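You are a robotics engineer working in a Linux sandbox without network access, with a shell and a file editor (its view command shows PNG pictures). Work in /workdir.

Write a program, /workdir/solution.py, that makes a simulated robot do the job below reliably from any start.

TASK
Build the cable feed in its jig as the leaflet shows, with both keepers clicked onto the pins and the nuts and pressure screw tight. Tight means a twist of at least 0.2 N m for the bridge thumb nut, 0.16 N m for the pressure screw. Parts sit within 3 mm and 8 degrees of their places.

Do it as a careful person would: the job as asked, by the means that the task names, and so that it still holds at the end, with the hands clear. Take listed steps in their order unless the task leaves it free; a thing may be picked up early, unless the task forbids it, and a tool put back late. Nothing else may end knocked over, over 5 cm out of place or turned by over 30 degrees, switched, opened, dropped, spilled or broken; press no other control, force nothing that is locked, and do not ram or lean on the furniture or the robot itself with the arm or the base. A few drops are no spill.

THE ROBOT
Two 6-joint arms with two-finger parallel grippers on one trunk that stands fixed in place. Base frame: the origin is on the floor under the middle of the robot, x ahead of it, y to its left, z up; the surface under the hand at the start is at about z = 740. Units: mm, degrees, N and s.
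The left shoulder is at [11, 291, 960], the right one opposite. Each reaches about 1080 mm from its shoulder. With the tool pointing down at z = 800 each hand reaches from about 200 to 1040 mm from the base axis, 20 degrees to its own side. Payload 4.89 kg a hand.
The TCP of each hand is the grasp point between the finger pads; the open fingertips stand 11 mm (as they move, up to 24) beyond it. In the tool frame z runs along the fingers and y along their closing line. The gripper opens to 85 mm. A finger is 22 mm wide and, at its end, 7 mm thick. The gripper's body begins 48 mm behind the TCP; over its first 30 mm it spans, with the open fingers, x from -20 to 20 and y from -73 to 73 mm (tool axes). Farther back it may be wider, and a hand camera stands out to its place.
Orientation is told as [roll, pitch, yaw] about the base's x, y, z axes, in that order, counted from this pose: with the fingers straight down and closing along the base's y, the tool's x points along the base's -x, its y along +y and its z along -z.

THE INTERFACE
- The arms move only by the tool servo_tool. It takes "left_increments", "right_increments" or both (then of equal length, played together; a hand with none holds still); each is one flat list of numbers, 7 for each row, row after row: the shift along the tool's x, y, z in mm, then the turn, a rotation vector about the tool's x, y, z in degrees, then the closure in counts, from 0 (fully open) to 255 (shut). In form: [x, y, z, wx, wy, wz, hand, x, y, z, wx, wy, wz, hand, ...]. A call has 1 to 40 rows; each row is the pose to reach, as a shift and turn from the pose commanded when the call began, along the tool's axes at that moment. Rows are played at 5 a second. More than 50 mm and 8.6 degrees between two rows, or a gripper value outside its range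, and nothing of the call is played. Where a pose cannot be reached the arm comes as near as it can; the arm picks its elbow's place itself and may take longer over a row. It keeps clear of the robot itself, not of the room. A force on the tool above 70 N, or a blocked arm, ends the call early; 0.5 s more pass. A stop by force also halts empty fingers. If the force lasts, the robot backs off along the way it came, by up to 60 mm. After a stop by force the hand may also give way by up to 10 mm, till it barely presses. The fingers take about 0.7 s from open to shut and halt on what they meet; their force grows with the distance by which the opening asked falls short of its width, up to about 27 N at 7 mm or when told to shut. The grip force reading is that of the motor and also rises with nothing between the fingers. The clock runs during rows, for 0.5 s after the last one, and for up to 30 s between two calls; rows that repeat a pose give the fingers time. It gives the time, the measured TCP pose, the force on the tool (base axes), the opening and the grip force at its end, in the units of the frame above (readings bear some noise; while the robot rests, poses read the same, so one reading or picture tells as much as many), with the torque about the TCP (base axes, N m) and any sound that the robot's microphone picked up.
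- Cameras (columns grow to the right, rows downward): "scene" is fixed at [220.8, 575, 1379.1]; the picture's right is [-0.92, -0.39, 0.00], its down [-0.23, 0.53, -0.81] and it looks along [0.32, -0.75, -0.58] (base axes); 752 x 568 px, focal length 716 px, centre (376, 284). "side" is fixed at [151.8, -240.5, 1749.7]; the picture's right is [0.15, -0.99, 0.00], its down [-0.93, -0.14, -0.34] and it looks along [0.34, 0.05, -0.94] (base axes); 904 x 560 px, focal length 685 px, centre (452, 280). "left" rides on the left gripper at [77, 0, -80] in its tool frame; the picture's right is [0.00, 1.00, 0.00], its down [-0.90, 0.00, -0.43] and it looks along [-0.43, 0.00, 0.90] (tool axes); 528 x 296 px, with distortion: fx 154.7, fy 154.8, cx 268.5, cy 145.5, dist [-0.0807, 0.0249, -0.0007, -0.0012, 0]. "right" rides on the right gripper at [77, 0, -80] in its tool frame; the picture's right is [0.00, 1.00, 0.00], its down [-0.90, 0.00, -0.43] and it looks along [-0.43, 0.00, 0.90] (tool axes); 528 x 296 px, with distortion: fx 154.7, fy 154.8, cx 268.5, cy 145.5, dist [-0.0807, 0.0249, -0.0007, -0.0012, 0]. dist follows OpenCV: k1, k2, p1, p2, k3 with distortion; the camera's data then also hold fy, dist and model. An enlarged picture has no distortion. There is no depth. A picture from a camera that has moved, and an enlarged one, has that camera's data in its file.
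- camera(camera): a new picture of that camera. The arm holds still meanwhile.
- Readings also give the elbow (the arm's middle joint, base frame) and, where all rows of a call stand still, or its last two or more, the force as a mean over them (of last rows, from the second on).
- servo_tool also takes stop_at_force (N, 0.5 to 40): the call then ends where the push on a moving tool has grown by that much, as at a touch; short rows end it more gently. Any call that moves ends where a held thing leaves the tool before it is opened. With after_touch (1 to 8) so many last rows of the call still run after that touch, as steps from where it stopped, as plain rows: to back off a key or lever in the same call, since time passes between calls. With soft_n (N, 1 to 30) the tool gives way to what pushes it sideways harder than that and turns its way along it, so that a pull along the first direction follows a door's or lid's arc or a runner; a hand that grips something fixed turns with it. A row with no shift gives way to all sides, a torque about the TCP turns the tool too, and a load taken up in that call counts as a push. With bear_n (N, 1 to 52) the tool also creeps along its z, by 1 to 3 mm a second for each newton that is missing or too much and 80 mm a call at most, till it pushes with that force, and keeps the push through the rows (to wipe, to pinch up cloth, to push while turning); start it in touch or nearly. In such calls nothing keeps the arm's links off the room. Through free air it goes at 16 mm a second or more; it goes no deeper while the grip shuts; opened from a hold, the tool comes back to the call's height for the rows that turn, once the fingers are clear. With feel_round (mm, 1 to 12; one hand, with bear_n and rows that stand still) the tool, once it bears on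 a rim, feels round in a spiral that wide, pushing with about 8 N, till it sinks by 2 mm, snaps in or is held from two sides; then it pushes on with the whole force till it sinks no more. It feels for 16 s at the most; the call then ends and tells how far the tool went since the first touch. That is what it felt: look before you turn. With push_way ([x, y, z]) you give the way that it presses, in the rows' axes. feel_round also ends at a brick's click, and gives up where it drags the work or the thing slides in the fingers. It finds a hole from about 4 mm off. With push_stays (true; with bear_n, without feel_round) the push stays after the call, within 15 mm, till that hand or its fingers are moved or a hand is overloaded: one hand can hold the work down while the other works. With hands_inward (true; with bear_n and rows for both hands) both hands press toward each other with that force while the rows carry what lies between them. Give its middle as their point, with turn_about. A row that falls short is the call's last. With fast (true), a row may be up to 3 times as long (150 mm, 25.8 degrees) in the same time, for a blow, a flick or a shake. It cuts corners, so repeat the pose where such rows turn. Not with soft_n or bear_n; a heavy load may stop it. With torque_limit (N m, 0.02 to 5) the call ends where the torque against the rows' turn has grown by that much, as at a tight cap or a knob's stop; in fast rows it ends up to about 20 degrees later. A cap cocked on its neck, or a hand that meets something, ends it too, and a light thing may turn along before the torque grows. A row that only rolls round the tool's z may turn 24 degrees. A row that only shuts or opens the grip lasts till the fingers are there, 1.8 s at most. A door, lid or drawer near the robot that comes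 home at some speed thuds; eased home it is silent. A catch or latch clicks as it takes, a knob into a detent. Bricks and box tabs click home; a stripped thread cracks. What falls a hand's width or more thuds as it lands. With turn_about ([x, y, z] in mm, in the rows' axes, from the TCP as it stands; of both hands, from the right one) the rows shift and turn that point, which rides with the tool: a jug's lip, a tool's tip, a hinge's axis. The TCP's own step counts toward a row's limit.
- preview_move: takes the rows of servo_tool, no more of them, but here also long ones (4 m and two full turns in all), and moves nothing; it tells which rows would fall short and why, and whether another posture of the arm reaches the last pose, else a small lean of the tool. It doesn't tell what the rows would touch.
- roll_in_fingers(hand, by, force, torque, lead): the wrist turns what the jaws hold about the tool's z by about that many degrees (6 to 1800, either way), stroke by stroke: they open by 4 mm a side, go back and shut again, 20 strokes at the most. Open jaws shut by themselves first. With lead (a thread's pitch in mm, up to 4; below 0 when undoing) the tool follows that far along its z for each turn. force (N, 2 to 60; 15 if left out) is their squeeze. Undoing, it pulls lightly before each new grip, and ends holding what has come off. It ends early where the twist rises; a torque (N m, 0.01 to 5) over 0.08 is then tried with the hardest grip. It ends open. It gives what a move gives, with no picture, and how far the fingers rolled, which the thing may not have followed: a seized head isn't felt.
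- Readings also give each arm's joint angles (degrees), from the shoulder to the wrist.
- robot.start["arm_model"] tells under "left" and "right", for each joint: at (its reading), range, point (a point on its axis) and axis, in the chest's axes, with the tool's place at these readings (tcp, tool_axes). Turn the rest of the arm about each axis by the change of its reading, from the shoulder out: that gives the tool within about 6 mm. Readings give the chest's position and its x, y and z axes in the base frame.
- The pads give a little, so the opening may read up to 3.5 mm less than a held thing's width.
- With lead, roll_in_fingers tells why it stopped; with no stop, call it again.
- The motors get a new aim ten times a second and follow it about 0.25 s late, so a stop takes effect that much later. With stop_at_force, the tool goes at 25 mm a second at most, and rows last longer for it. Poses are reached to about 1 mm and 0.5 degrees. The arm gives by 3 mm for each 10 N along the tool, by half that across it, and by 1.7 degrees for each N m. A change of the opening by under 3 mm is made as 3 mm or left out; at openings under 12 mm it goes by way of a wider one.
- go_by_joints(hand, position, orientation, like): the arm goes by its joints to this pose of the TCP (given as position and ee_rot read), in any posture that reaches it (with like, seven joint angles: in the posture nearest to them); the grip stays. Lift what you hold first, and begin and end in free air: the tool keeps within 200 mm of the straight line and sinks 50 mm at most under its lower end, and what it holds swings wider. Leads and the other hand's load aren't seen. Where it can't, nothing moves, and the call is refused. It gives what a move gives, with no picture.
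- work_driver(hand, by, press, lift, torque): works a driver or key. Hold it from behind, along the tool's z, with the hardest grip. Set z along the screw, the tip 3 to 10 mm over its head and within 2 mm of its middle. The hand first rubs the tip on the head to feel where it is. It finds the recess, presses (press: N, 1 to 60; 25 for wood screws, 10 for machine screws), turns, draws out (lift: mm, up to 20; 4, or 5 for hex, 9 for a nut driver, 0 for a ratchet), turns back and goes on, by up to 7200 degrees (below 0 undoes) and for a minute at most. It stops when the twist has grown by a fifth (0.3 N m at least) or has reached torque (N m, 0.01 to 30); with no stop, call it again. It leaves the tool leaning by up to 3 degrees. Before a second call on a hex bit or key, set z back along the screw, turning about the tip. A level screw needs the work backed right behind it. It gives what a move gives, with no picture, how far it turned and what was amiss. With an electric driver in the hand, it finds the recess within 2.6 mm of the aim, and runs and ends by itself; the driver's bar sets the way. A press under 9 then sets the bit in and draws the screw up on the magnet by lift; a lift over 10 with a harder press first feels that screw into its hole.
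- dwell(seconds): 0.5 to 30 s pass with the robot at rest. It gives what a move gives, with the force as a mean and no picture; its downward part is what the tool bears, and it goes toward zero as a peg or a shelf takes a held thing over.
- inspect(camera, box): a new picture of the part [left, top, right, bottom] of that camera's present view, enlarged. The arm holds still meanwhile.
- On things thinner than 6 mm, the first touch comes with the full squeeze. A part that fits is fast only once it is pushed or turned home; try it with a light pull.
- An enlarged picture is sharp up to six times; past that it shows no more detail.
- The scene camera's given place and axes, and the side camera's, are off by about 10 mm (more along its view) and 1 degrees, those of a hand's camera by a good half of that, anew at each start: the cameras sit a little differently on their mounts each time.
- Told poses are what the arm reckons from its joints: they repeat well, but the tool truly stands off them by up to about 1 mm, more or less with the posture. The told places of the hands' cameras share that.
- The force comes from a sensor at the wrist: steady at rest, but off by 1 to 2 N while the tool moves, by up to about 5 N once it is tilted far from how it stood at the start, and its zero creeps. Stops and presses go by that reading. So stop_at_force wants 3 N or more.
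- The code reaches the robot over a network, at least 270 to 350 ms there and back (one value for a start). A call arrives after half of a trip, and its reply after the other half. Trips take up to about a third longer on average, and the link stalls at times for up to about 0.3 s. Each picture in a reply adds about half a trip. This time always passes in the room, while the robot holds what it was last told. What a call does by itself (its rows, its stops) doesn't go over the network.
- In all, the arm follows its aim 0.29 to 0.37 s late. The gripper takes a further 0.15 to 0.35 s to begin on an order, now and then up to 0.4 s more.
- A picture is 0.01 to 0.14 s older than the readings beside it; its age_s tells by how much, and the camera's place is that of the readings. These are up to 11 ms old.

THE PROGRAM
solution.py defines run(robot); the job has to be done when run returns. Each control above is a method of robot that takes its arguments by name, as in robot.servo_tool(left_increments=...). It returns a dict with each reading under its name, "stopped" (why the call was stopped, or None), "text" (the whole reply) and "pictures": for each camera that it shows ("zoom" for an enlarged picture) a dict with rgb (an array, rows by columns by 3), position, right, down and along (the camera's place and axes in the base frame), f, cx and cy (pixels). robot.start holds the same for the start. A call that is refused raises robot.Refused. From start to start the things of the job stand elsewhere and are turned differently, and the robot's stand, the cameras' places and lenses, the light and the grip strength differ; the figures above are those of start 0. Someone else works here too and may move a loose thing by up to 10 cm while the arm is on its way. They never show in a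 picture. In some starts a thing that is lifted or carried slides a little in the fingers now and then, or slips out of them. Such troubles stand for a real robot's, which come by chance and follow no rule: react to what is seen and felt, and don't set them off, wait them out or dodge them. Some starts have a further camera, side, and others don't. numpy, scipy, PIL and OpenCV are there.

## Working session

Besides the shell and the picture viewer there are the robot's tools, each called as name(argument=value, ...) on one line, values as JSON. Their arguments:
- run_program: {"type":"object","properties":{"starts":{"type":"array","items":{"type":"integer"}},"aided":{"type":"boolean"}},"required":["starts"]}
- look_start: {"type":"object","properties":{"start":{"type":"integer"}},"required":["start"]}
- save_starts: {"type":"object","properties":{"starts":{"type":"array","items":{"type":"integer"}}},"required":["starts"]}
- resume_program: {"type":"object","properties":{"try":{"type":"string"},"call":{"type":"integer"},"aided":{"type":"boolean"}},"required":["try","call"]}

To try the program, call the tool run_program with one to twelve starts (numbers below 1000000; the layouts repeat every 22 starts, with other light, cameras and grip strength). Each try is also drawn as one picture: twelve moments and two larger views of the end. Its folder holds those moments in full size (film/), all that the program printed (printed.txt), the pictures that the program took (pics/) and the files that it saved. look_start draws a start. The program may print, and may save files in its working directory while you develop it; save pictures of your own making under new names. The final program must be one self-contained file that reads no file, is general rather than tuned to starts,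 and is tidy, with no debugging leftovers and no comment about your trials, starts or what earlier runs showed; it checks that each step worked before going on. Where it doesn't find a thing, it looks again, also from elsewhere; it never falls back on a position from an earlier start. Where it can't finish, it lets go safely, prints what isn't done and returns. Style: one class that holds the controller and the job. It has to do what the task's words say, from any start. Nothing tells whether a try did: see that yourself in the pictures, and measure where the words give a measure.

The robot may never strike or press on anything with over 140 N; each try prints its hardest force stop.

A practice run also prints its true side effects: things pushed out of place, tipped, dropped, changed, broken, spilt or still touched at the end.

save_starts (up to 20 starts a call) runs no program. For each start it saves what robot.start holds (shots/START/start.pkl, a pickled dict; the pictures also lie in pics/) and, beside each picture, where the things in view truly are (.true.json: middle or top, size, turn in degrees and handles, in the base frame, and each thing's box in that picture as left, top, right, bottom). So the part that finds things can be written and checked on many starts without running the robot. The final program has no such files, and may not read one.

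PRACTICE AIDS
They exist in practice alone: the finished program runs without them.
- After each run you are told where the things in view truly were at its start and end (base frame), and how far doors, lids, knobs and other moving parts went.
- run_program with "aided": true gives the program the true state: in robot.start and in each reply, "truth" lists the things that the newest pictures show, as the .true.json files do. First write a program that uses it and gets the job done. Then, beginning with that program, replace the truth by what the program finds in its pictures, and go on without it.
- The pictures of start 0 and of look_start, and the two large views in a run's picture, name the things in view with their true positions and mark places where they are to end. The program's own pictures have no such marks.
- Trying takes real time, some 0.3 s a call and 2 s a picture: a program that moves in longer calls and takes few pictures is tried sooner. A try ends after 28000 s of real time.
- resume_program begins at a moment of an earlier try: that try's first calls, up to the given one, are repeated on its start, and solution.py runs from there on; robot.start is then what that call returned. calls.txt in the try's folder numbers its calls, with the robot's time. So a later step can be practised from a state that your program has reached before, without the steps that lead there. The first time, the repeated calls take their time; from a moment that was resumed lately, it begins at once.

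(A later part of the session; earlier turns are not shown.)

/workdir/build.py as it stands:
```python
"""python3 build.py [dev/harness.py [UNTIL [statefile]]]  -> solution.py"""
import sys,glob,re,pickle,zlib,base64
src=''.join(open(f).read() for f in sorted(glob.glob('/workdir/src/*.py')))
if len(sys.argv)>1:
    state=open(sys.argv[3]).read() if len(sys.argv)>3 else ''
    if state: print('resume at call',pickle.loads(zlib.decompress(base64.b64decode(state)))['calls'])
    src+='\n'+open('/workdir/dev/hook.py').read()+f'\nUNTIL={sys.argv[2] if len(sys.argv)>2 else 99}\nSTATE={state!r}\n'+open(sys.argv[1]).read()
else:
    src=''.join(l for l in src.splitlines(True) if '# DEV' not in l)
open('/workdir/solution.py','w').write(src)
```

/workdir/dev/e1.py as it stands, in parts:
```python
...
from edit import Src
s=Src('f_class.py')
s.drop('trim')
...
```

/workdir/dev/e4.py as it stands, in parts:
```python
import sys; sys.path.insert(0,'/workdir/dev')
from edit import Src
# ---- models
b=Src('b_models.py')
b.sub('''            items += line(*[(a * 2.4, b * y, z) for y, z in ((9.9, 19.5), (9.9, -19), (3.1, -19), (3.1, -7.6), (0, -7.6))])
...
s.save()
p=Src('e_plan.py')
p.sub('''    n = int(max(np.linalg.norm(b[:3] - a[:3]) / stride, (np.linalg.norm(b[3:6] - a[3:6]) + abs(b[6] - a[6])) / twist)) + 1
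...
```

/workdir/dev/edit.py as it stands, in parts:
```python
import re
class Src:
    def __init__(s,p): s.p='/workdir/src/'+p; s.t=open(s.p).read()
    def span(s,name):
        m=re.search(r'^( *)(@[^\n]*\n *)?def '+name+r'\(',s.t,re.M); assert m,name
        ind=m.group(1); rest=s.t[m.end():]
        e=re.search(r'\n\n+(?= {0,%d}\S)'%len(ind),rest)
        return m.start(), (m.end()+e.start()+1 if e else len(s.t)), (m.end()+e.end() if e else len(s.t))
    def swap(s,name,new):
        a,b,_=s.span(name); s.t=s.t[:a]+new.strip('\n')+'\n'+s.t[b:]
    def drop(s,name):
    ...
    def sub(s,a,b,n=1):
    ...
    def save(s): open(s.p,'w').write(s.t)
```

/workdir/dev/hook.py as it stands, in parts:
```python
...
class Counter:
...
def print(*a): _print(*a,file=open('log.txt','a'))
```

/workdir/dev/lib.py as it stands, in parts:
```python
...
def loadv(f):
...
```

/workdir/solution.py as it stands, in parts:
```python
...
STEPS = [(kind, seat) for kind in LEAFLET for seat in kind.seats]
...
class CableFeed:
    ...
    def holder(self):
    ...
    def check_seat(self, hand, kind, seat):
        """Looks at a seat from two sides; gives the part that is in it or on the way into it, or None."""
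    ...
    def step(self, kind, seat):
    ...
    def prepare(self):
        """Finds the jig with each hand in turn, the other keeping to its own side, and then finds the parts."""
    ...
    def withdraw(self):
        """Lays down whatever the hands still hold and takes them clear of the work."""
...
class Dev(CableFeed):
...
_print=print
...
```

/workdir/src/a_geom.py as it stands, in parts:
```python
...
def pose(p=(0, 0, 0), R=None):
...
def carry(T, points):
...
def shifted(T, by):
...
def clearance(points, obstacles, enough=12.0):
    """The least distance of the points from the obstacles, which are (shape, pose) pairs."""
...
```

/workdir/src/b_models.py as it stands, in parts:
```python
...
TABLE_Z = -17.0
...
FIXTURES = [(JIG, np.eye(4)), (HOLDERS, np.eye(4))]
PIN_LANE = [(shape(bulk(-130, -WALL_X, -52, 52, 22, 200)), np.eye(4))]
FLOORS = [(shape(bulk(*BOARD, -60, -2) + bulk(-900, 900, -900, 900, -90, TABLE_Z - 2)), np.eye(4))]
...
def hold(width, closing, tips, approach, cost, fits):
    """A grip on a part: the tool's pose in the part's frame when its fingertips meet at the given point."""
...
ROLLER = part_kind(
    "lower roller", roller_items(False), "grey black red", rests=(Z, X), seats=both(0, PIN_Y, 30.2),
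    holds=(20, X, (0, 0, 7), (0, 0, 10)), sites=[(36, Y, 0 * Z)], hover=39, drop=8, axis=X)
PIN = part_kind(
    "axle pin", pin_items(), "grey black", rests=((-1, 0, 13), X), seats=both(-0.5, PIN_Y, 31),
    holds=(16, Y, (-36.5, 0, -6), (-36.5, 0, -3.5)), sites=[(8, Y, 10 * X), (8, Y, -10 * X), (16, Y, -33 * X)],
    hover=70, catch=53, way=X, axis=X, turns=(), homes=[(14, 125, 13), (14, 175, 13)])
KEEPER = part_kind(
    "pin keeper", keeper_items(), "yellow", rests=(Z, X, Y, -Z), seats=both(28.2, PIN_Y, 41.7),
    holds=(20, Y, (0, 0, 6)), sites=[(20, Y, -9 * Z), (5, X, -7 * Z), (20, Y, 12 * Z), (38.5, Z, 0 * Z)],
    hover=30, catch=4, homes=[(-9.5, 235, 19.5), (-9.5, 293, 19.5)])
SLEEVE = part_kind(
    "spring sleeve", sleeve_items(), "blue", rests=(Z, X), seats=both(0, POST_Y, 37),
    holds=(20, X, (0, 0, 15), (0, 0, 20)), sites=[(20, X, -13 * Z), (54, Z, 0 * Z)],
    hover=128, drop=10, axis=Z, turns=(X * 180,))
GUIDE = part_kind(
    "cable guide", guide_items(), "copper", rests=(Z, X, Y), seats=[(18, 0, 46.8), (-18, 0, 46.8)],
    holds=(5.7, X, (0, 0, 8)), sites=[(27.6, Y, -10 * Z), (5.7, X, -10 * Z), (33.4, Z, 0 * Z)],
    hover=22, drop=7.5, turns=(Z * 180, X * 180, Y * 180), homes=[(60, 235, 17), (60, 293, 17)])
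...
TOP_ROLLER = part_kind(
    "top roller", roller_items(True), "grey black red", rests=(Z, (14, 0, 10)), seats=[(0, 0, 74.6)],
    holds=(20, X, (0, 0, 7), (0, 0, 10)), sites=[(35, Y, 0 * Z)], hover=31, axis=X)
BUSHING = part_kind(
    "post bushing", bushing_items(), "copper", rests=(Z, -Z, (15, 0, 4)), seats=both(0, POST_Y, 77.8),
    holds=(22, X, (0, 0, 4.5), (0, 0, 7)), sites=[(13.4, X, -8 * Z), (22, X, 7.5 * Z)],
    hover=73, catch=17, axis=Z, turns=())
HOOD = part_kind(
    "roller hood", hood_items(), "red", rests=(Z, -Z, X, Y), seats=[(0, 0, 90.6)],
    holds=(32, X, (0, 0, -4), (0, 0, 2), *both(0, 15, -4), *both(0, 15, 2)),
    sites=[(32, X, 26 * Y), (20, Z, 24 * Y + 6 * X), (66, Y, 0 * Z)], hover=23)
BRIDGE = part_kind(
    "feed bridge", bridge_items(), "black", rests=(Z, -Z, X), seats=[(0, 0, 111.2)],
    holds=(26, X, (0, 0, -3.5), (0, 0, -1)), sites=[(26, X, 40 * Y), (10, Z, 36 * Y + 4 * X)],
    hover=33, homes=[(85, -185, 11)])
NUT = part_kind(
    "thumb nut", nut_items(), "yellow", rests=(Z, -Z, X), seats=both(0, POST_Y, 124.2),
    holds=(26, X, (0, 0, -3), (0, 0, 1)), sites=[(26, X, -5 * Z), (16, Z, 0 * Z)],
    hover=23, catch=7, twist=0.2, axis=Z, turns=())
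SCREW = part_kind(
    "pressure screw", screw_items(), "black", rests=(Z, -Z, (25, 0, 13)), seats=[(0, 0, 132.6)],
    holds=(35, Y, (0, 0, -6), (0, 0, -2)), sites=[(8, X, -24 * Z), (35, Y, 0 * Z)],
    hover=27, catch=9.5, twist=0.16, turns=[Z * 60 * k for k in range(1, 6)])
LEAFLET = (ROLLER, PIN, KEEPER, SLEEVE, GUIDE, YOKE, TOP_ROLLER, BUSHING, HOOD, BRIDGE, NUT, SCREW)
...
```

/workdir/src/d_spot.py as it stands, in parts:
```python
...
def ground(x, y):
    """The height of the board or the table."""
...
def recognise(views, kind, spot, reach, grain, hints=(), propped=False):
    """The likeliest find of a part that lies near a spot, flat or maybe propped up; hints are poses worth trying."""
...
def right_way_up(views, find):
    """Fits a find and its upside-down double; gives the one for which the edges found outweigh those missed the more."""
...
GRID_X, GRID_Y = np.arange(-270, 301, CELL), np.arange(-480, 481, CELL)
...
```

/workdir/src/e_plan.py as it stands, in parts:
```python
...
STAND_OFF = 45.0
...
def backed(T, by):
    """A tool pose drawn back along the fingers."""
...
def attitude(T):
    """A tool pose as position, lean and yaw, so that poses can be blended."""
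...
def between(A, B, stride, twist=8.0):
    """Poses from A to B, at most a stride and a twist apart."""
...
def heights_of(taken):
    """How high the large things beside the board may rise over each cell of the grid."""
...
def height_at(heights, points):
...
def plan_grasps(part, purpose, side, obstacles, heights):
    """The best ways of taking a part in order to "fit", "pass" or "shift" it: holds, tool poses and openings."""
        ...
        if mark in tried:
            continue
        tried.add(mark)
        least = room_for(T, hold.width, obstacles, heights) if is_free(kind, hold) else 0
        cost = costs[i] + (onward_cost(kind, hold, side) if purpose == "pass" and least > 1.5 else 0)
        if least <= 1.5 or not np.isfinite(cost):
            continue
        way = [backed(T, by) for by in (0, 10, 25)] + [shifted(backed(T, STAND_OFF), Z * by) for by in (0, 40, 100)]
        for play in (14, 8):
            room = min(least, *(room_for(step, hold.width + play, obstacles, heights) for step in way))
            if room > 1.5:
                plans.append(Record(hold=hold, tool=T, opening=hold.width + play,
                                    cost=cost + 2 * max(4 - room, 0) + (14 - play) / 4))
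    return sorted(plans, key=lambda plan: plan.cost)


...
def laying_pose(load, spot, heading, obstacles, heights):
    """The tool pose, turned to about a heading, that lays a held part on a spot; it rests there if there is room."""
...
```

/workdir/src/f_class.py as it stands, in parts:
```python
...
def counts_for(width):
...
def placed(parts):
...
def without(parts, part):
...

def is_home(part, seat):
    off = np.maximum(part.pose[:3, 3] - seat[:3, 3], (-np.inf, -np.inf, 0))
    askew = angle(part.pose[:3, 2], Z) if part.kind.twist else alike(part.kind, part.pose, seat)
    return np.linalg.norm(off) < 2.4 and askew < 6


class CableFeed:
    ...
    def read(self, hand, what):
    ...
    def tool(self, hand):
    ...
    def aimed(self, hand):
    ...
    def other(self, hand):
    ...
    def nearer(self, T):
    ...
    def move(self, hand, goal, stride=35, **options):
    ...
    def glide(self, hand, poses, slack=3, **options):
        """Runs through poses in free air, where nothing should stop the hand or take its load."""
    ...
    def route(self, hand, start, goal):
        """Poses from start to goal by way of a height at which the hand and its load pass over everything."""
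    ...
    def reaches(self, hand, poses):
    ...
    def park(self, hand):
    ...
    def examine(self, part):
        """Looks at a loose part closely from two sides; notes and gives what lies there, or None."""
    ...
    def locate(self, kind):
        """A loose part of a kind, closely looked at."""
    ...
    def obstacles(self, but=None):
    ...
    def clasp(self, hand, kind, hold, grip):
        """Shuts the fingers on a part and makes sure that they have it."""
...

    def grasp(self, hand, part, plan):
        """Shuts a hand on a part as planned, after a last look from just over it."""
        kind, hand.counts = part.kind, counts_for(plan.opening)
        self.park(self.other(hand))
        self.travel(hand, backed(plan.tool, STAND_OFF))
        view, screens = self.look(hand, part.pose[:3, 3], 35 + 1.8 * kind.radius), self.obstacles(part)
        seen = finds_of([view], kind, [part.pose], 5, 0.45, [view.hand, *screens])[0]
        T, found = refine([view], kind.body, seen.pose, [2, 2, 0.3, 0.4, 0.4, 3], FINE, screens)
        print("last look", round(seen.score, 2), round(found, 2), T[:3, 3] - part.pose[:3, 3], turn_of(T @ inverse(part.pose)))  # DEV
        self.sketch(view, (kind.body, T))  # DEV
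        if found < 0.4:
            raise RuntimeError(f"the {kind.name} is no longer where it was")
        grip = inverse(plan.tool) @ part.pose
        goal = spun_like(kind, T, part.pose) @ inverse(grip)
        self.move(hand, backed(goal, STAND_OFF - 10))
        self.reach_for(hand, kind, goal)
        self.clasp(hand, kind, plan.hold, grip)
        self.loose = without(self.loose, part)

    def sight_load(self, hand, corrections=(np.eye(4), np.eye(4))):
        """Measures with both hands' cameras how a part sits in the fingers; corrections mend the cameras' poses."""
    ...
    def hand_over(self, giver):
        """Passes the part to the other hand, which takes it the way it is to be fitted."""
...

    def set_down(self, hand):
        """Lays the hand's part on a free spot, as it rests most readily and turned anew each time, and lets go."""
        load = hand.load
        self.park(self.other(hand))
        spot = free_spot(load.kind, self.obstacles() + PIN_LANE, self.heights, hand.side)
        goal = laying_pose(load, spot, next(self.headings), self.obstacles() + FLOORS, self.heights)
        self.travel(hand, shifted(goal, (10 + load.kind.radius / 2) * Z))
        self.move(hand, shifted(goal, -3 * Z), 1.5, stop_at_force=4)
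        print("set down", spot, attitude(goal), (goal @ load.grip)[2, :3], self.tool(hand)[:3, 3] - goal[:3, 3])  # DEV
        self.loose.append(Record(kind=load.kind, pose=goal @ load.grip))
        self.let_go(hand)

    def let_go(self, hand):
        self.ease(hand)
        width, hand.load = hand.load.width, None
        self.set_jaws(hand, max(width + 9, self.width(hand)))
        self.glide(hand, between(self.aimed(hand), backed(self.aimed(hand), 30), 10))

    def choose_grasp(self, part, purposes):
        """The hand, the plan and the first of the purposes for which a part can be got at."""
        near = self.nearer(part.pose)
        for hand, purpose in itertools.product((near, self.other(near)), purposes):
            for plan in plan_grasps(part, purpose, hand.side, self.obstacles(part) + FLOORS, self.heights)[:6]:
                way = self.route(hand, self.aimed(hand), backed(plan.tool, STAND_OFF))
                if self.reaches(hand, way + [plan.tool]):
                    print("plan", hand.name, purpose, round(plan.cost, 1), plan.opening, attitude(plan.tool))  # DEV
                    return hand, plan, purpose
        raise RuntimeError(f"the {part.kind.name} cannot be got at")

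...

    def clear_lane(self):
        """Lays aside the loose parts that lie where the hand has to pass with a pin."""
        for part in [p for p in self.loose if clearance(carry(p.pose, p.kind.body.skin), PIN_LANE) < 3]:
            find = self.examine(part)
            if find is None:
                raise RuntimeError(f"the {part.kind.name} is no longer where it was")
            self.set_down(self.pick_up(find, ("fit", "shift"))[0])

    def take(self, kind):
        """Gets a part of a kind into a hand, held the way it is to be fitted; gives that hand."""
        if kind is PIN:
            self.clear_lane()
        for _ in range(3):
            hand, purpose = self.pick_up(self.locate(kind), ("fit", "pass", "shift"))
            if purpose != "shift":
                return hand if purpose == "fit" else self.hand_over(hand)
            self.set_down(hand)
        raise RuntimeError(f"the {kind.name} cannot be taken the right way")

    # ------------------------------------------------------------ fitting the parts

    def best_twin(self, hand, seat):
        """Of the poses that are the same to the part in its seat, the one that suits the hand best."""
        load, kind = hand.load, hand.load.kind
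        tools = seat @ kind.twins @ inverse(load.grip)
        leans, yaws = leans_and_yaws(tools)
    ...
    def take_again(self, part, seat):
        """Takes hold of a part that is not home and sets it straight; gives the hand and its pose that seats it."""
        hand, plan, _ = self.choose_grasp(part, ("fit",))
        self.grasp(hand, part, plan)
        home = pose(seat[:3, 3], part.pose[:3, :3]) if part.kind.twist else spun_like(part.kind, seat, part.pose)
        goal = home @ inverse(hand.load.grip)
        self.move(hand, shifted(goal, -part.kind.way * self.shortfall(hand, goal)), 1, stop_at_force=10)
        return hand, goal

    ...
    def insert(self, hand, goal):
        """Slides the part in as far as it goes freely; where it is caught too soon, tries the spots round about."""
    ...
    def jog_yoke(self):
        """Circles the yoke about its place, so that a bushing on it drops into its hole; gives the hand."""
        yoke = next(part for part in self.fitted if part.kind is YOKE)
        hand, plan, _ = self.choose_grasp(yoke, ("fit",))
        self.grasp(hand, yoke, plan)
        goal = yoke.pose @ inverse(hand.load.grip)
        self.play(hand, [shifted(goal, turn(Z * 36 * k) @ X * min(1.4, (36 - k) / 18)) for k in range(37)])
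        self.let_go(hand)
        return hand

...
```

View /workdir/pics/m.png

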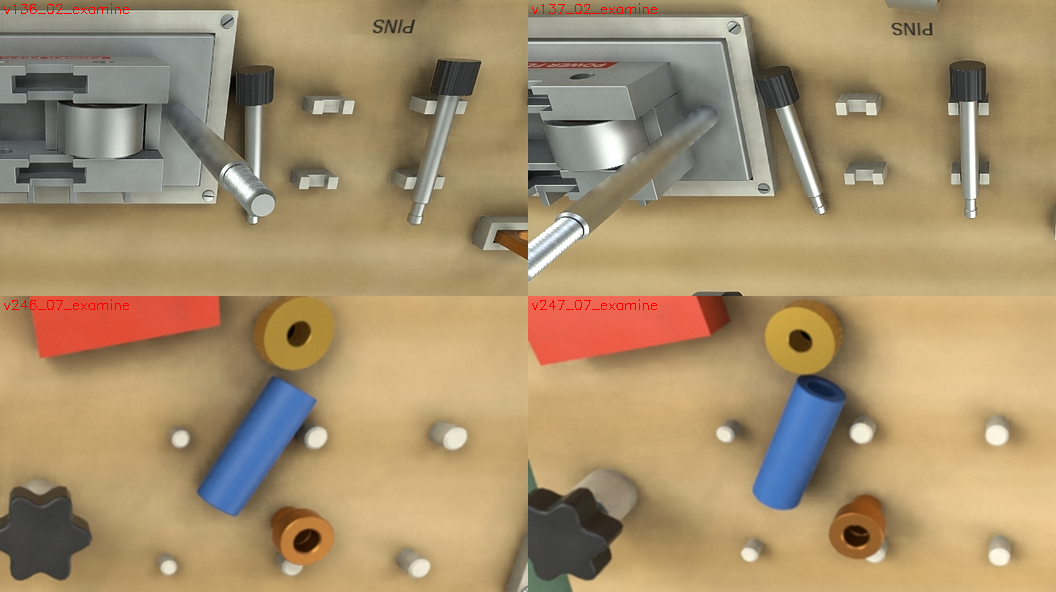

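```bash
cd /workdir && cat > dev/t_reach.py <<'EOF'
from lib import *
import lib, multiprocessing as mp
H=heights_of(np.zeros((len(GRID_X),len(GRID_Y))))
AREA={PIN.name:((-25,45),(84,215)),KEEPER.name:((-40,20),(200,325)),GUIDE.name:((30,95),(200,325)),ROLLER.name:((-140,-50),(95,300)),TOP_ROLLER.name:((-140,-50),(95,300)),
      SLEEVE.name:((-50,50),(-270,-90)),BUSHING.name:((-50,50),(-270,-90)),NUT.name:((-50,50),(-270,-90)),SCREW.name:((-50,50),(-325,-250)),BRIDGE.name:((40,110),(-230,-140))}
K={k.name:k for k in LEAFLET}
def one(a):
    name,seed=a; kind=K[name]; rng=np.random.default_rng(seed); (x0,x1),(y0,y1)=AREA[name]
    for _ in range(500):
        T=kind.lying[rng.integers(len(kind.lying))]
        T=shifted(T,(rng.uniform(x0,x1),rng.uniform(y0,y1),0))
        if clearance(carry(T,kind.body.skin),FIXTURES)>0 and clearance(carry(T,kind.body.skin),FIXTURES,20)<14: break
    part=Record(kind=kind,pose=T); t=time.time()
    for purpose in ('fit','pass','shift'):
        P=plan_grasps(part,purpose,1 if T[1,3]>0 else -1,FIXTURES+FLOORS,H)
        if P: return name,purpose,T[:3,3].round().tolist(),time.time()-t,P[0].hold.width,P[0].opening
    return name,None,T[:3,3].round().tolist(),time.time()-t,0,0
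if __name__=='__main__':
    names=[n for n in AREA if len(sys.argv)<3 or any(w in n for w in sys.argv[2:])]
    with mp.Pool(2) as P: R=P.map(one,[(n,s) for n in names for s in range(int(sys.argv[1]))],2)
    for n in names:
        L=[r for r in R if r[0]==n]
        print(n,{p:sum(r[1]==p for r in L) for p in('fit','pass','shift',None)},'max t',round(max(r[3] for r in L),1),[r[2] for r in L if r[1] is None][:6])
EOF
export OMP_NUM_THREADS=1 OPENBLAS_NUM_THREADS=1; time timeout 500 python3 dev/t_reach.py 24
```

```text
axle pin {'fit': 5, 'pass': 12, 'shift': 2, None: 5} max t 5.5 [[-19.0, 163.0, 6.0], [32.0, 152.0, 6.0], [44.0, 126.0, 6.0], [-19.0, 211.0, 6.0], [30.0, 155.0, 6.0]]
pin keeper {'fit': 1, 'pass': 16, 'shift': 6, None: 1} max t 2.6 [[-14.0, 212.0, 10.0]]
cable guide {'fit': 5, 'pass': 18, 'shift': 1, None: 0} max t 0.7 []
lower roller {'fit': 21, 'pass': 3, 'shift': 0, None: 0} max t 0.3 []
top roller {'fit': 4, 'pass': 20, 'shift': 0, None: 0} max t 2.7 []
spring sleeve {'fit': 0, 'pass': 24, 'shift': 0, None: 0} max t 5.4 []
post bushing {'fit': 1, 'pass': 8, 'shift': 15, None: 0} max t 6.2 []
thumb nut {'fit': 0, 'pass': 24, 'shift': 0, None: 0} max t 7.5 []
pressure screw {'fit': 0, 'pass': 5, 'shift': 19, None: 0} max t 3.5 []
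feed bridge {'fit': 2, 'pass': 15, 'shift': 7, None: 0} max t 1.6 []
real	2m6.231s
user	4m7.480s
sys	0m0.211s
```

```bash
cd /workdir && cat > /tmp/e3.py <<'EOF'
import sys; sys.path.insert(0,'/workdir/dev')
from edit import Src
s=Src('b_models.py')
s.sub('''    holds=(16, Y, (-36.5, 0, -6), (-36.5, 0, -3.5)), sites=[(8, Y, 10 * X), (8, Y, -10 * X), (16, Y, -33 * X)],
''','''    holds=(16, Y, (-36.5, 0, -6), (-36.5, 0, -3.5)),
    sites=[(8, Y, 10 * X), (8, Y, -10 * X), (16, Y, -33 * X), (6.4, Y, 35 * X), (76, X, 0 * X)],
''')
s.save()
s=Src('e_plan.py')
s.sub("for play in (14, 8):","for play in (14, 8, 5):")
s.sub("cost=cost + 2 * max(4 - room, 0) + (14 - play) / 4))","cost=cost + 2 * max(4 - room, 0) + 28 / play - 2))")
s.save()
EOF
export OMP_NUM_THREADS=1 OPENBLAS_NUM_THREADS=1; sed -i "s/print(n,{p:sum/print(n,sorted((r[4],r[5]) for r in L if r[1]),{p:sum/" dev/t_reach.py; timeout 500 python3 dev/t_reach.py 60 "axle"; python3 /tmp/e3.py;  time timeout 500 python3 dev/t_reach.py 60 "axle"
```

```text
axle pin [(8, 16), (8, 16), (8, 16), (8, 16), (8, 16), (8, 16), (8, 16), (8, 16), (8, 16), (8, 16), (8, 16), (8, 16), (8, 16), (8, 16), (8, 22), (8, 22), (8, 22), (8, 22), (8, 22), (8, 22), (8, 22), (8, 22), (8, 22), (8, 22), (8, 22), (8, 22), (8, 22), (8, 22), (8, 22), (8, 22), (8, 22), (8, 22), (16, 24), (16, 24), (16, 24), (16, 24), (16, 24), (16, 30), (16, 30), (16, 30), (16, 30), (16, 30), (16, 30), (16, 30), (16, 30), (16, 30), (16, 30), (16, 30), (16, 30), (16, 30), (16, 30), (16, 30), (16, 30)] {'fit': 16, 'pass': 31, 'shift': 6, None: 7} max t 4.9 [[-19.0, 163.0, 6.0], [32.0, 152.0, 6.0], [44.0, 126.0, 6.0], [-19.0, 211.0, 6.0], [30.0, 155.0, 6.0], [21.0, 147.0, 6.0]]
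axle pin [(6.4, 14.4), (6.4, 20.4), (6.4, 20.4), (6.4, 20.4), (6.4, 20.4), (6.4, 20.4), (6.4, 20.4), (6.4, 20.4), (6.4, 20.4), (6.4, 20.4), (6.4, 20.4), (6.4, 20.4), (6.4, 20.4), (6.4, 20.4), (6.4, 20.4), (6.4, 20.4), (6.4, 20.4), (6.4, 20.4), (6.4, 20.4), (6.4, 20.4), (6.4, 20.4), (6.4, 20.4), (8, 13), (8, 16), (8, 16), (8, 16), (8, 16), (8, 16), (8, 22), (8, 22), (8, 22), (8, 22), (8, 22), (8, 22), (8, 22), (8, 22), (8, 22), (16, 21), (16, 21), (16, 21), (16, 24), (16, 24), (16, 24), (16, 24), (16, 30), (16, 30), (16, 30), (16, 30), (16, 30), (16, 30), (16, 30), (16, 30), (16, 30), (16, 30), (16, 30), (16, 30), (16, 30), (16, 30), (76, 90), (76, 90)] {'fit': 18, 'pass': 37, 'shift': 5, None: 0} max t 4.7 []
real	0m39.433s
user	1m14.889s
sys	0m0.157s
```

```bash
cd /workdir && sed -i 's/(16, Y, -33 \* X), (6.4, Y, 35 \* X), (76, X, 0 \* X)\]/(16, Y, -33 * X), (76, X, 0 * X)]/' src/b_models.py && export OMP_NUM_THREADS=1 OPENBLAS_NUM_THREADS=1; time timeout 500 python3 dev/t_reach.py 80 "axle" | tee /tmp/r.txt | python3 -c "
import sys,re,collections
t=sys.stdin.read(); print(collections.Counter(re.findall(r'\(\d+, \d+\)',t))); print(t[t.index('{'):])"
```

```text
Counter({'(8, 22)': 23, '(16, 30)': 23, '(8, 16)': 12, '(8, 13)': 7, '(16, 24)': 7, '(76, 90)': 4, '(16, 21)': 3})
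{'fit': 25, 'pass': 42, 'shift': 12, None: 1} max t 5.2 [[23.0, 94.0, 6.0]]

real	0m55.655s
user	1m47.521s
sys	0m0.146s
```

```bash
cd /workdir && cat > dev/t_hem.py <<'EOF'
from lib import *
H=heights_of(np.zeros((len(GRID_X),len(GRID_Y))))
def find(run,kind,spot):
    V=[loadv(f) for f in sorted(glob.glob(run+'/v*examine*'))[-2:]]
    return right_way_up(V,recognise(V,kind,np.array(spot,float),9,0.6)),[(next(k for k in LEAFLET if k.name==n).body,P) for n,P in V[0].done]
def show(p,obs):
    for purpose in('fit','pass','shift'):
        t=time.time();P=plan_grasps(p,purpose,1 if p.pose[1,3]>0 else -1,obs+FLOORS,H)
        print(purpose,round(time.time()-t,1),[(q.hold.width,q.opening,attitude(q.tool).round(),round(q.cost,1)) for q in P[:2]])
p,done=find('runs/023_start70',PIN,(18,94)); print(p.pose); show(p,FIXTURES+done+[(PIN.body,PIN.homes[1])])
p,done=find('runs/023_start75',SLEEVE,(-29,-210)); print(p.pose)
N=[(NUT.body,pose((-74,-202,8))),(BUSHING.body,pose((6,-188,12))),(NUT.body,pose((-122,-184,8))),(HOOD.body,pose((-88,-268,10))),(SCREW.body,pose((-3,-298,32)))]
for i in range(3): show(p,FIXTURES+done+N[i:])
EOF
export OMP_NUM_THREADS=1 OPENBLAS_NUM_THREADS=1; python3 dev/t_hem.py
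```

```text
[[ 0.99 -0.14  0.08 17.62]
 [ 0.14  0.99  0.01 93.97]
 [-0.08 -0.    1.    5.91]
 [ 0.    0.    0.    1.  ]]
fit 0.0 []
pass 3.3 []
shift 1.6 [(76, 90, array([ 18., 100.,  18.,  -1.,   4.,   0., -82.]), np.float64(9.1)), (76, 90, array([ 18., 100.,  18.,  -1.,   4.,   0.,  98.]), np.float64(9.4))]
[[  -0.47   -0.     -0.88  -29.24]
 [  -0.88    0.      0.47 -210.15]
 [   0.      1.     -0.      9.87]
 [   0.      0.      0.      1.  ]]
fit 0.0 []
pass 3.4 [(20, 25, array([ -28., -211.,   30.,   -7.,  -13.,    0.,  -28.]), np.float64(14.2))]
shift 3.4 [(20, 25, array([ -28., -211.,   30.,   -7.,  -13.,    0.,  -28.]), np.float64(14.2))]
fit 0.0 []
pass 5.4 [(20, 25, array([ -28., -211.,   30.,   -7.,  -13.,    0.,  -28.]), np.float64(14.2))]
shift 0.3 [(54, 68, array([ -29., -210.,   24.,    0.,    0.,    0.,   62.]), np.float64(2.2)), (54, 68, array([ -29., -210.,   26.,    0.,    0.,    0.,   62.]), np.float64(3.0))]
fit 0.0 []
pass 1.5 [(20, 28, array([ -18., -216.,   32.,    0.,    0.,    0.,  -28.]), np.float64(7.1)), (20, 34, array([ -15., -211.,   31.,  -13.,    7.,    0.,  -28.]), np.float64(7.9))]
shift 0.3 [(54, 68, array([ -29., -210.,   24.,    0.,    0.,    0.,   62.]), np.float64(2.2)), (54, 68, array([ -29., -210.,   26.,    0.,    0.,    0.,   62.]), np.float64(3.0))]
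```

```bash
cd /workdir && grep -n -A14 "^def clearance" src/a_geom.py && cat > /tmp/e4.py <<'EOF'
import sys; sys.path.insert(0,'/workdir/dev')
from edit import Src
s=Src('e_plan.py')
s.swap('free_spot','''
def free_spots(kind, obstacles, heights, side):
    """Spots on the ground with room for a part and the hand, those near the board's end on one side first."""
    def merit(spot):
        near = spot + np.array([[0, 0, 8], [0, 0, 40], [0, 0, 100]])
        rim = spot + (kind.radius + 25) * np.array([X, -X, Y, -Y])
        if (ground(rim[:, 0], rim[:, 1]) != spot[2]).any() or height_at(heights, rim).max() > TABLE_Z:
            return -np.inf
        return clearance(near, obstacles, kind.radius + 55) - np.linalg.norm(spot - (-70, side * 200, 0)) / 30

    grid = [np.array([x, y, ground(x, y)]) for x in range(-110, 190, 15) for y in range(-420, 421, 15) if abs(y) > 90]
    spots = []
    for spot in sorted(grid, key=merit, reverse=True):
        if len(spots) < 8 and all(np.linalg.norm(spot - better) > 50 for better in spots):
            spots.append(spot)
    return spots
''')
s.save()
s=Src('f_class.py')
s.sub('''def is_home(part, seat):''','''def close_to(parts, things, within):
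    """The parts that come within some distance of things, the closest first."""
    gaps = [clearance(carry(part.pose, part.kind.body.skin), things, within) for part in parts]
    return [parts[i] for i in np.argsort(gaps) if gaps[i] < within]


def is_home(part, seat):''')
s.sub('''    def grasp(self, hand, part, plan):
        """Shuts a hand on a part as planned, after a last look from just over it."""
        kind, hand.counts = part.kind, counts_for(plan.opening)
''','''    def grasp(self, part, plan):
        """Shuts a hand on a part as planned, after a last look from just over it; gives that hand."""
        if plan is None:
            raise RuntimeError(f"the {part.kind.name} cannot be got at")
        kind, hand = part.kind, plan.hand
        hand.counts = counts_for(plan.opening)
''')
s.sub('''        self.clasp(hand, kind, plan.hold, grip)
        self.loose = without(self.loose, part)
''','''        self.clasp(hand, kind, plan.hold, grip)
        self.loose = without(self.loose, part)
        return hand
''')
s.swap('set_down','''
    def set_down(self, hand):
        """Lays the hand's part on a free spot, as it rests most readily and turned anew each time, and lets go."""
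        load, heading = hand.load, next(self.headings)
        self.park(self.other(hand))
        for spot in free_spots(load.kind, self.obstacles() + PIN_LANE, self.heights, hand.side):
            goal = laying_pose(load, spot, heading, self.obstacles() + FLOORS, self.heights)
            way = self.route(hand, self.aimed(hand), shifted(goal, (10 + load.kind.radius / 2) * Z))
            if self.reaches(hand, way + [shifted(goal, -3 * Z)]):
                break
        else:
            raise RuntimeError(f"there is no spot to lay the {load.kind.name} on")
        self.glide(hand, way)
        self.move(hand, shifted(goal, -3 * Z), 1.5, stop_at_force=4)
        print("set down", spot, attitude(goal), (goal @ load.grip)[2, :3], self.tool(hand)[:3, 3] - goal[:3, 3])  # DEV
        self.loose.append(Record(kind=load.kind, pose=goal @ load.grip))
        self.let_go(hand)
''')
s.swap('choose_grasp','''
    def choose_grasp(self, part, *purposes):
        """The plan, with its hand, for the first of the purposes for which a part can be got at; else None."""
        near = self.nearer(part.pose)
        for hand, purpose in itertools.product((near, self.other(near)), purposes):
            for plan in plan_grasps(part, purpose, hand.side, self.obstacles(part) + FLOORS, self.heights)[:6]:
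                way = self.route(hand, self.aimed(hand), backed(plan.tool, STAND_OFF))
                if self.reaches(hand, way + [plan.tool]):
                    print("plan", hand.name, purpose, round(plan.cost, 1), plan.opening, attitude(plan.tool))  # DEV
                    return Record(hand=hand, purpose=purpose, **vars(plan))
        return None
''')
s.swap('pick_up','''
    def pick_up(self, part, plan):
        hand = self.grasp(part, plan)
        self.glide(hand, between(self.aimed(hand), shifted(self.aimed(hand), 24 * Z), 8))
        return hand
''')
s.swap('clear_lane','''
    def lay_aside(self, part):
        find = self.examine(part)
        if find is None:
            raise RuntimeError(f"the {part.kind.name} is no longer where it was")
        self.set_down(self.pick_up(find, self.choose_grasp(find, "fit", "shift")))

    def make_room(self, part):
        """Lays aside one of the loose parts that hem a part in; False if none of them can be got at."""
        for neighbour in close_to(without(self.loose, part), placed([part]), 35):
            if self.choose_grasp(neighbour, "fit", "shift"):
                self.lay_aside(neighbour)
                return True
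        return False
''')
s.swap('take','''
    def take(self, kind):
        """Gets a part of a kind into a hand, held the way it is to be fitted; gives that hand."""
        if kind is PIN:
            for part in close_to(self.loose, PIN_LANE, 3):
                self.lay_aside(part)
        for _ in range(4):
            part = self.locate(kind)
            plan = self.choose_grasp(part, "fit", "pass", "shift")
            if plan is None and self.make_room(part):
                continue
            hand = self.pick_up(part, plan)
            if plan.purpose != "shift":
                return hand if plan.purpose == "fit" else self.hand_over(hand)
            self.set_down(hand)
        raise RuntimeError(f"the {kind.name} cannot be taken the right way")
''')
s.sub('''        hand, plan, _ = self.choose_grasp(part, ("fit",))
        self.grasp(hand, part, plan)
''','''        hand = self.grasp(part, self.choose_grasp(part, "fit"))
''')
s.sub('''        hand, plan, _ = self.choose_grasp(yoke, ("fit",))
        self.grasp(hand, yoke, plan)
''','''        hand = self.grasp(yoke, self.choose_grasp(yoke, "fit"))
''')
s.save()
EOF
python3 /tmp/e4.py && grep -n "choose_grasp\|self.grasp\|pick_up\|free_spot" src/*.py
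```

```text
193:def clearance(points, obstacles, enough=12.0):
194-    """The least distance of the points from the obstacles, which are (shape, pose) pairs."""
195-    least = enough
196-    for body, place in obstacles:
197-        local = carry(inverse(place), points)
198-        near = local[((local > body.bounds[0] - least) & (local < body.bounds[1] + least)).all(1)]
199-        if len(near):
200-            least = min(least, distance(body, near).min())
201-    return least
202-
203-
204-def contour(body, eye):
205-    """The body's edges and the sides of its rods as they lie for an eye in the body's frame."""
206-    points, ways = [body.points], [body.ways]
207-    for radius, centre, axis, half in body.rods:
src/e_plan.py:148:def free_spots(kind, obstacles, heights, side):
src/f_class.py:396:        for spot in free_spots(load.kind, self.obstacles() + PIN_LANE, self.heights, hand.side):
src/f_class.py:415:    def choose_grasp(self, part, *purposes):
src/f_class.py:426:    def pick_up(self, part, plan):
src/f_class.py:427:        hand = self.grasp(part, plan)
src/f_class.py:435:        self.set_down(self.pick_up(find, self.choose_grasp(find, "fit", "shift")))
src/f_class.py:440:            if self.choose_grasp(neighbour, "fit", "shift"):
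src/f_class.py:452:            plan = self.choose_grasp(part, "fit", "pass", "shift")
src/f_class.py:455:            hand = self.pick_up(part, plan)
src/f_class.py:519:        hand = self.grasp(part, self.choose_grasp(part, "fit"))
src/f_class.py:618:        hand = self.grasp(yoke, self.choose_grasp(yoke, "fit"))
```

```bash
cd /workdir && cat > dev/h_new.py <<'EOF'
def run(robot):
    j=Dev(robot); t0=time.time()
    def trial(name,f):
        print('=== ',name,'call',j.robot.n,'real',round(time.time()-t0)); j.tag=name
        try: f()
        except j.troubles as e:
            print('Trouble',e); _print(name,e)
            if j.holder(): j.set_down(j.holder())
    def ends():
        keep=PIN.catches; PIN.catches=[h for h in keep if h.width==76]
        try:
            part=j.locate(PIN); j.set_down(j.pick_up(part,j.choose_grasp(part,'shift')))
            part=j.examine(j.loose[-1]); j.set_down(j.pick_up(part,j.choose_grasp(part,'shift')))
        finally: PIN.catches=keep
    def narrow():
        keep=PIN.catches; PIN.catches=[h for h in keep if h.width==8]
        try:
            part=j.examine(j.loose[-1]); plan=j.choose_grasp(part,'shift'); plan.opening=13
            j.set_down(j.pick_up(part,plan))
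        finally: PIN.catches=keep
    def room():
        L=[p for p in j.loose if p.kind in(SLEEVE,BUSHING,NUT,HOOD) and close_to(without(j.loose,p),placed([p]),35)]
        print('hemmed',[p.kind.name for p in L])
        if L: print('made room',j.make_room(j.examine(L[0])))
    try:
        j.prepare()
        trial('ends',ends); trial('narrow',narrow); trial('room',room)
        trial('empty',lambda: print('EMPTY?',j.check_seat(j.left,*STEPS[0])))
        trial('roller',lambda: j.step(*STEPS[0]))
    except Exception:
        print(traceback.format_exc()); _print('FAILED')
    j.withdraw()
EOF
python3 build.py dev/h_new.py; python3 -c "import ast;ast.parse(open('solution.py').read())"; python3 -m pyflakes solution.py 2>/dev/null | head
```

```text
(no output)
```

run_program(starts=[76,70,75], aided=true)

```text
start 76: the program ran to its end; ended at 406 s after 157 calls; force stops 0; side effects: none; picture: runs/025_start76/film.png
truly, at the start (base frame, mm): lower roller middle [283.0, 211.0, 758.0], turned -38.0 degrees; axle pin middle [474.0, 170.0, 770.0], turned -90.0 degrees; cable guide middle [520.0, 280.0, 774.0], turned -90.0 degrees; spring sleeve middle [427.0, -85.0, 784.0], turned -90.0 degrees; post bushing middle [563.0, -14.0, 769.0], turned -157.0 degrees; lower roller middle [286.0, 74.0, 758.0], turned -61.0 degrees; axle pin middle [474.0, 220.0, 770.0], turned -90.0 degrees; cable guide middle [520.0, 338.0, 774.0], turned -90.0 degrees; spring sleeve middle [488.0, -65.0, 784.0], turned -139.0 degrees; post bushing middle [375.0, -222.0, 769.0], turned 176.0 degrees; roller yoke middle [361.0, -54.0, 769.0], turned 78.0 degrees; top roller middle [572.0, 108.0, 775.0], turned 129.0 degrees; roller hood middle [543.0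, -268.0, 767.0], turned 53.0 degrees; feed bridge middle [545.0, -140.0, 770.0], turned -90.0 degrees; pin keeper middle [450.0, 280.0, 776.0], turned -90.0 degrees; bridge thumb nut middle [399.0, -281.0, 765.0], turned -5.0 degrees
truly, at the end (base frame, mm): lower roller middle [283.0, 211.0, 758.0], turned -38.0 degrees; axle pin middle [395.0, 449.0, 746.0], turned 22.0 degrees; cable guide middle [520.0, 280.0, 774.0], turned -90.0 degrees; spring sleeve middle [427.0, -85.0, 784.0], turned -90.0 degrees; post bushing middle [563.0, -14.0, 769.0], turned -157.0 degrees; lower roller middle [461.0, 67.0, 787.0], turned 90.0 degrees; axle pin middle [474.0, 220.0, 770.0], turned -90.0 degrees; cable guide middle [520.0, 338.0, 774.0], turned -90.0 degrees; spring sleeve middle [488.0, -65.0, 784.0], turned -139.0 degrees; post bushing middle [375.0, -222.0, 769.0], turned 176.0 degrees; roller yoke middle [361.0, -54.0, 769.0], turned 78.0 degrees; top roller middle [572.0, 108.0, 775.0], turned 129.0 degrees; roller hood middle [543.0, -268.0, 767.0], turned 53.0 degrees; feed bridge middle [605.0, -375.0, 747.0], turned 38.0 degrees; pin keeper middle [450.0, 280.0, 776.0], turned -90.0 degrees; bridge thumb nut middle [399.0, -281.0, 765.0], turned -5.0 degrees

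start 70: the program ran to its end; ended at 388 s after 157 calls; force stops 0; side effects: none; picture: runs/025_start70/film.png
truly, at the start (base frame, mm): lower roller middle [421.0, 36.0, 775.0], turned -139.0 degrees; axle pin middle [524.0, 70.0, 770.0], turned -90.0 degrees; cable guide middle [570.0, 180.0, 774.0], turned -90.0 degrees; spring sleeve middle [613.0, -343.0, 784.0], turned -90.0 degrees; post bushing middle [681.0, -207.0, 752.0], turned -55.0 degrees; lower roller middle [376.0, 177.0, 775.0], turned 145.0 degrees; axle pin middle [524.0, 120.0, 770.0], turned -90.0 degrees; cable guide middle [570.0, 238.0, 774.0], turned -90.0 degrees; spring sleeve middle [568.0, -340.0, 784.0], turned -1.0 degrees; post bushing middle [591.0, -403.0, 752.0], turned -167.0 degrees; roller yoke middle [407.0, -215.0, 769.0], turned -90.0 degrees; top roller middle [322.0, 112.0, 758.0], turned 135.0 degrees; roller hood middle [423.0, -400.0, 762.0], turned -127.0 degrees; feed bridge middle [595.0, -240.0, 770.0], turned -90.0 degrees; pin keeper middle [500.0, 180.0, 776.0], turned -90.0 degrees; bridge thumb nut middle [463.0, -251.0, 765.0], turned -5.0 degrees
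truly, at the end (base frame, mm): lower roller middle [510.0, -33.0, 787.0], turned -90.0 degrees; axle pin middle [446.0, 352.0, 746.0], turned 21.0 degrees; cable guide middle [570.0, 180.0, 774.0], turned -90.0 degrees; spring sleeve middle [613.0, -343.0, 784.0], turned -90.0 degrees; post bushing middle [681.0, -207.0, 752.0], turned -55.0 degrees; lower roller middle [376.0, 177.0, 775.0], turned 145.0 degrees; axle pin middle [524.0, 120.0, 770.0], turned -90.0 degrees; cable guide middle [570.0, 238.0, 774.0], turned -90.0 degrees; spring sleeve middle [568.0, -340.0, 784.0], turned -1.0 degrees; post bushing middle [591.0, -403.0, 752.0], turned -167.0 degrees; roller yoke middle [407.0, -215.0, 769.0], turned -90.0 degrees; top roller middle [322.0, 112.0, 758.0], turned 135.0 degrees; roller hood middle [423.0, -400.0, 762.0], turned -127.0 degrees; feed bridge middle [669.0, -475.0, 747.0], turned 5.0 degrees; pin keeper middle [500.0, 180.0, 776.0], turned -90.0 degrees; bridge thumb nut middle [463.0, -251.0, 765.0], turned -5.0 degrees

start 75: the program ran to its end; ended at 484 s after 190 calls; force stops 0; side effects: none; picture: runs/025_start75/film.png
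truly, at the start (base frame, mm): lower roller middle [291.0, 42.0, 758.0], turned -31.0 degrees; axle pin middle [524.0, 70.0, 770.0], turned -90.0 degrees; cable guide middle [570.0, 180.0, 774.0], turned -90.0 degrees; spring sleeve middle [535.0, -413.0, 767.0], turned 35.0 degrees; post bushing middle [516.0, -243.0, 769.0], turned -124.0 degrees; lower roller middle [663.0, 92.0, 750.0], turned 97.0 degrees; axle pin middle [524.0, 120.0, 770.0], turned -90.0 degrees; cable guide middle [570.0, 238.0, 774.0], turned -90.0 degrees; spring sleeve middle [496.0, -284.0, 784.0], turned 177.0 degrees; post bushing middle [431.0, -419.0, 752.0], turned 130.0 degrees; roller yoke middle [391.0, -134.0, 769.0], turned -62.0 degrees; top roller middle [340.0, 138.0, 758.0], turned 31.0 degrees; roller hood middle [422.0, -323.0, 767.0], turned 100.0 degrees; feed bridge middle [595.0, -240.0, 770.0], turned -90.0 degrees; pin keeper middle [500.0, 180.0, 776.0], turned -90.0 degrees; bridge thumb nut middle [387.0, -237.0, 765.0], turned -127.0 degrees
truly, at the end (base frame, mm): lower roller middle [510.0, -34.0, 787.0], turned 90.0 degrees; axle pin middle [445.0, 349.0, 746.0], turned 21.0 degrees; cable guide middle [570.0, 180.0, 774.0], turned -90.0 degrees; spring sleeve middle [535.0, -413.0, 767.0], turned 35.0 degrees; post bushing middle [516.0, -243.0, 769.0], turned -124.0 degrees; lower roller middle [663.0, 92.0, 750.0], turned 97.0 degrees; axle pin middle [524.0, 120.0, 770.0], turned -90.0 degrees; cable guide middle [570.0, 238.0, 774.0], turned -90.0 degrees; spring sleeve middle [496.0, -284.0, 784.0], turned 177.0 degrees; post bushing middle [431.0, -419.0, 752.0], turned 130.0 degrees; roller yoke middle [391.0, -134.0, 769.0], turned -62.0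 degrees; top roller middle [340.0, 138.0, 758.0], turned 31.0 degrees; roller hood middle [422.0, -323.0, 767.0], turned 100.0 degrees; feed bridge middle [595.0, -240.0, 770.0], turned -90.0 degrees; pin keeper middle [500.0, 180.0, 776.0], turned -90.0 degrees; bridge thumb nut middle [387.0, -237.0, 765.0], turned -127.0 degrees
```

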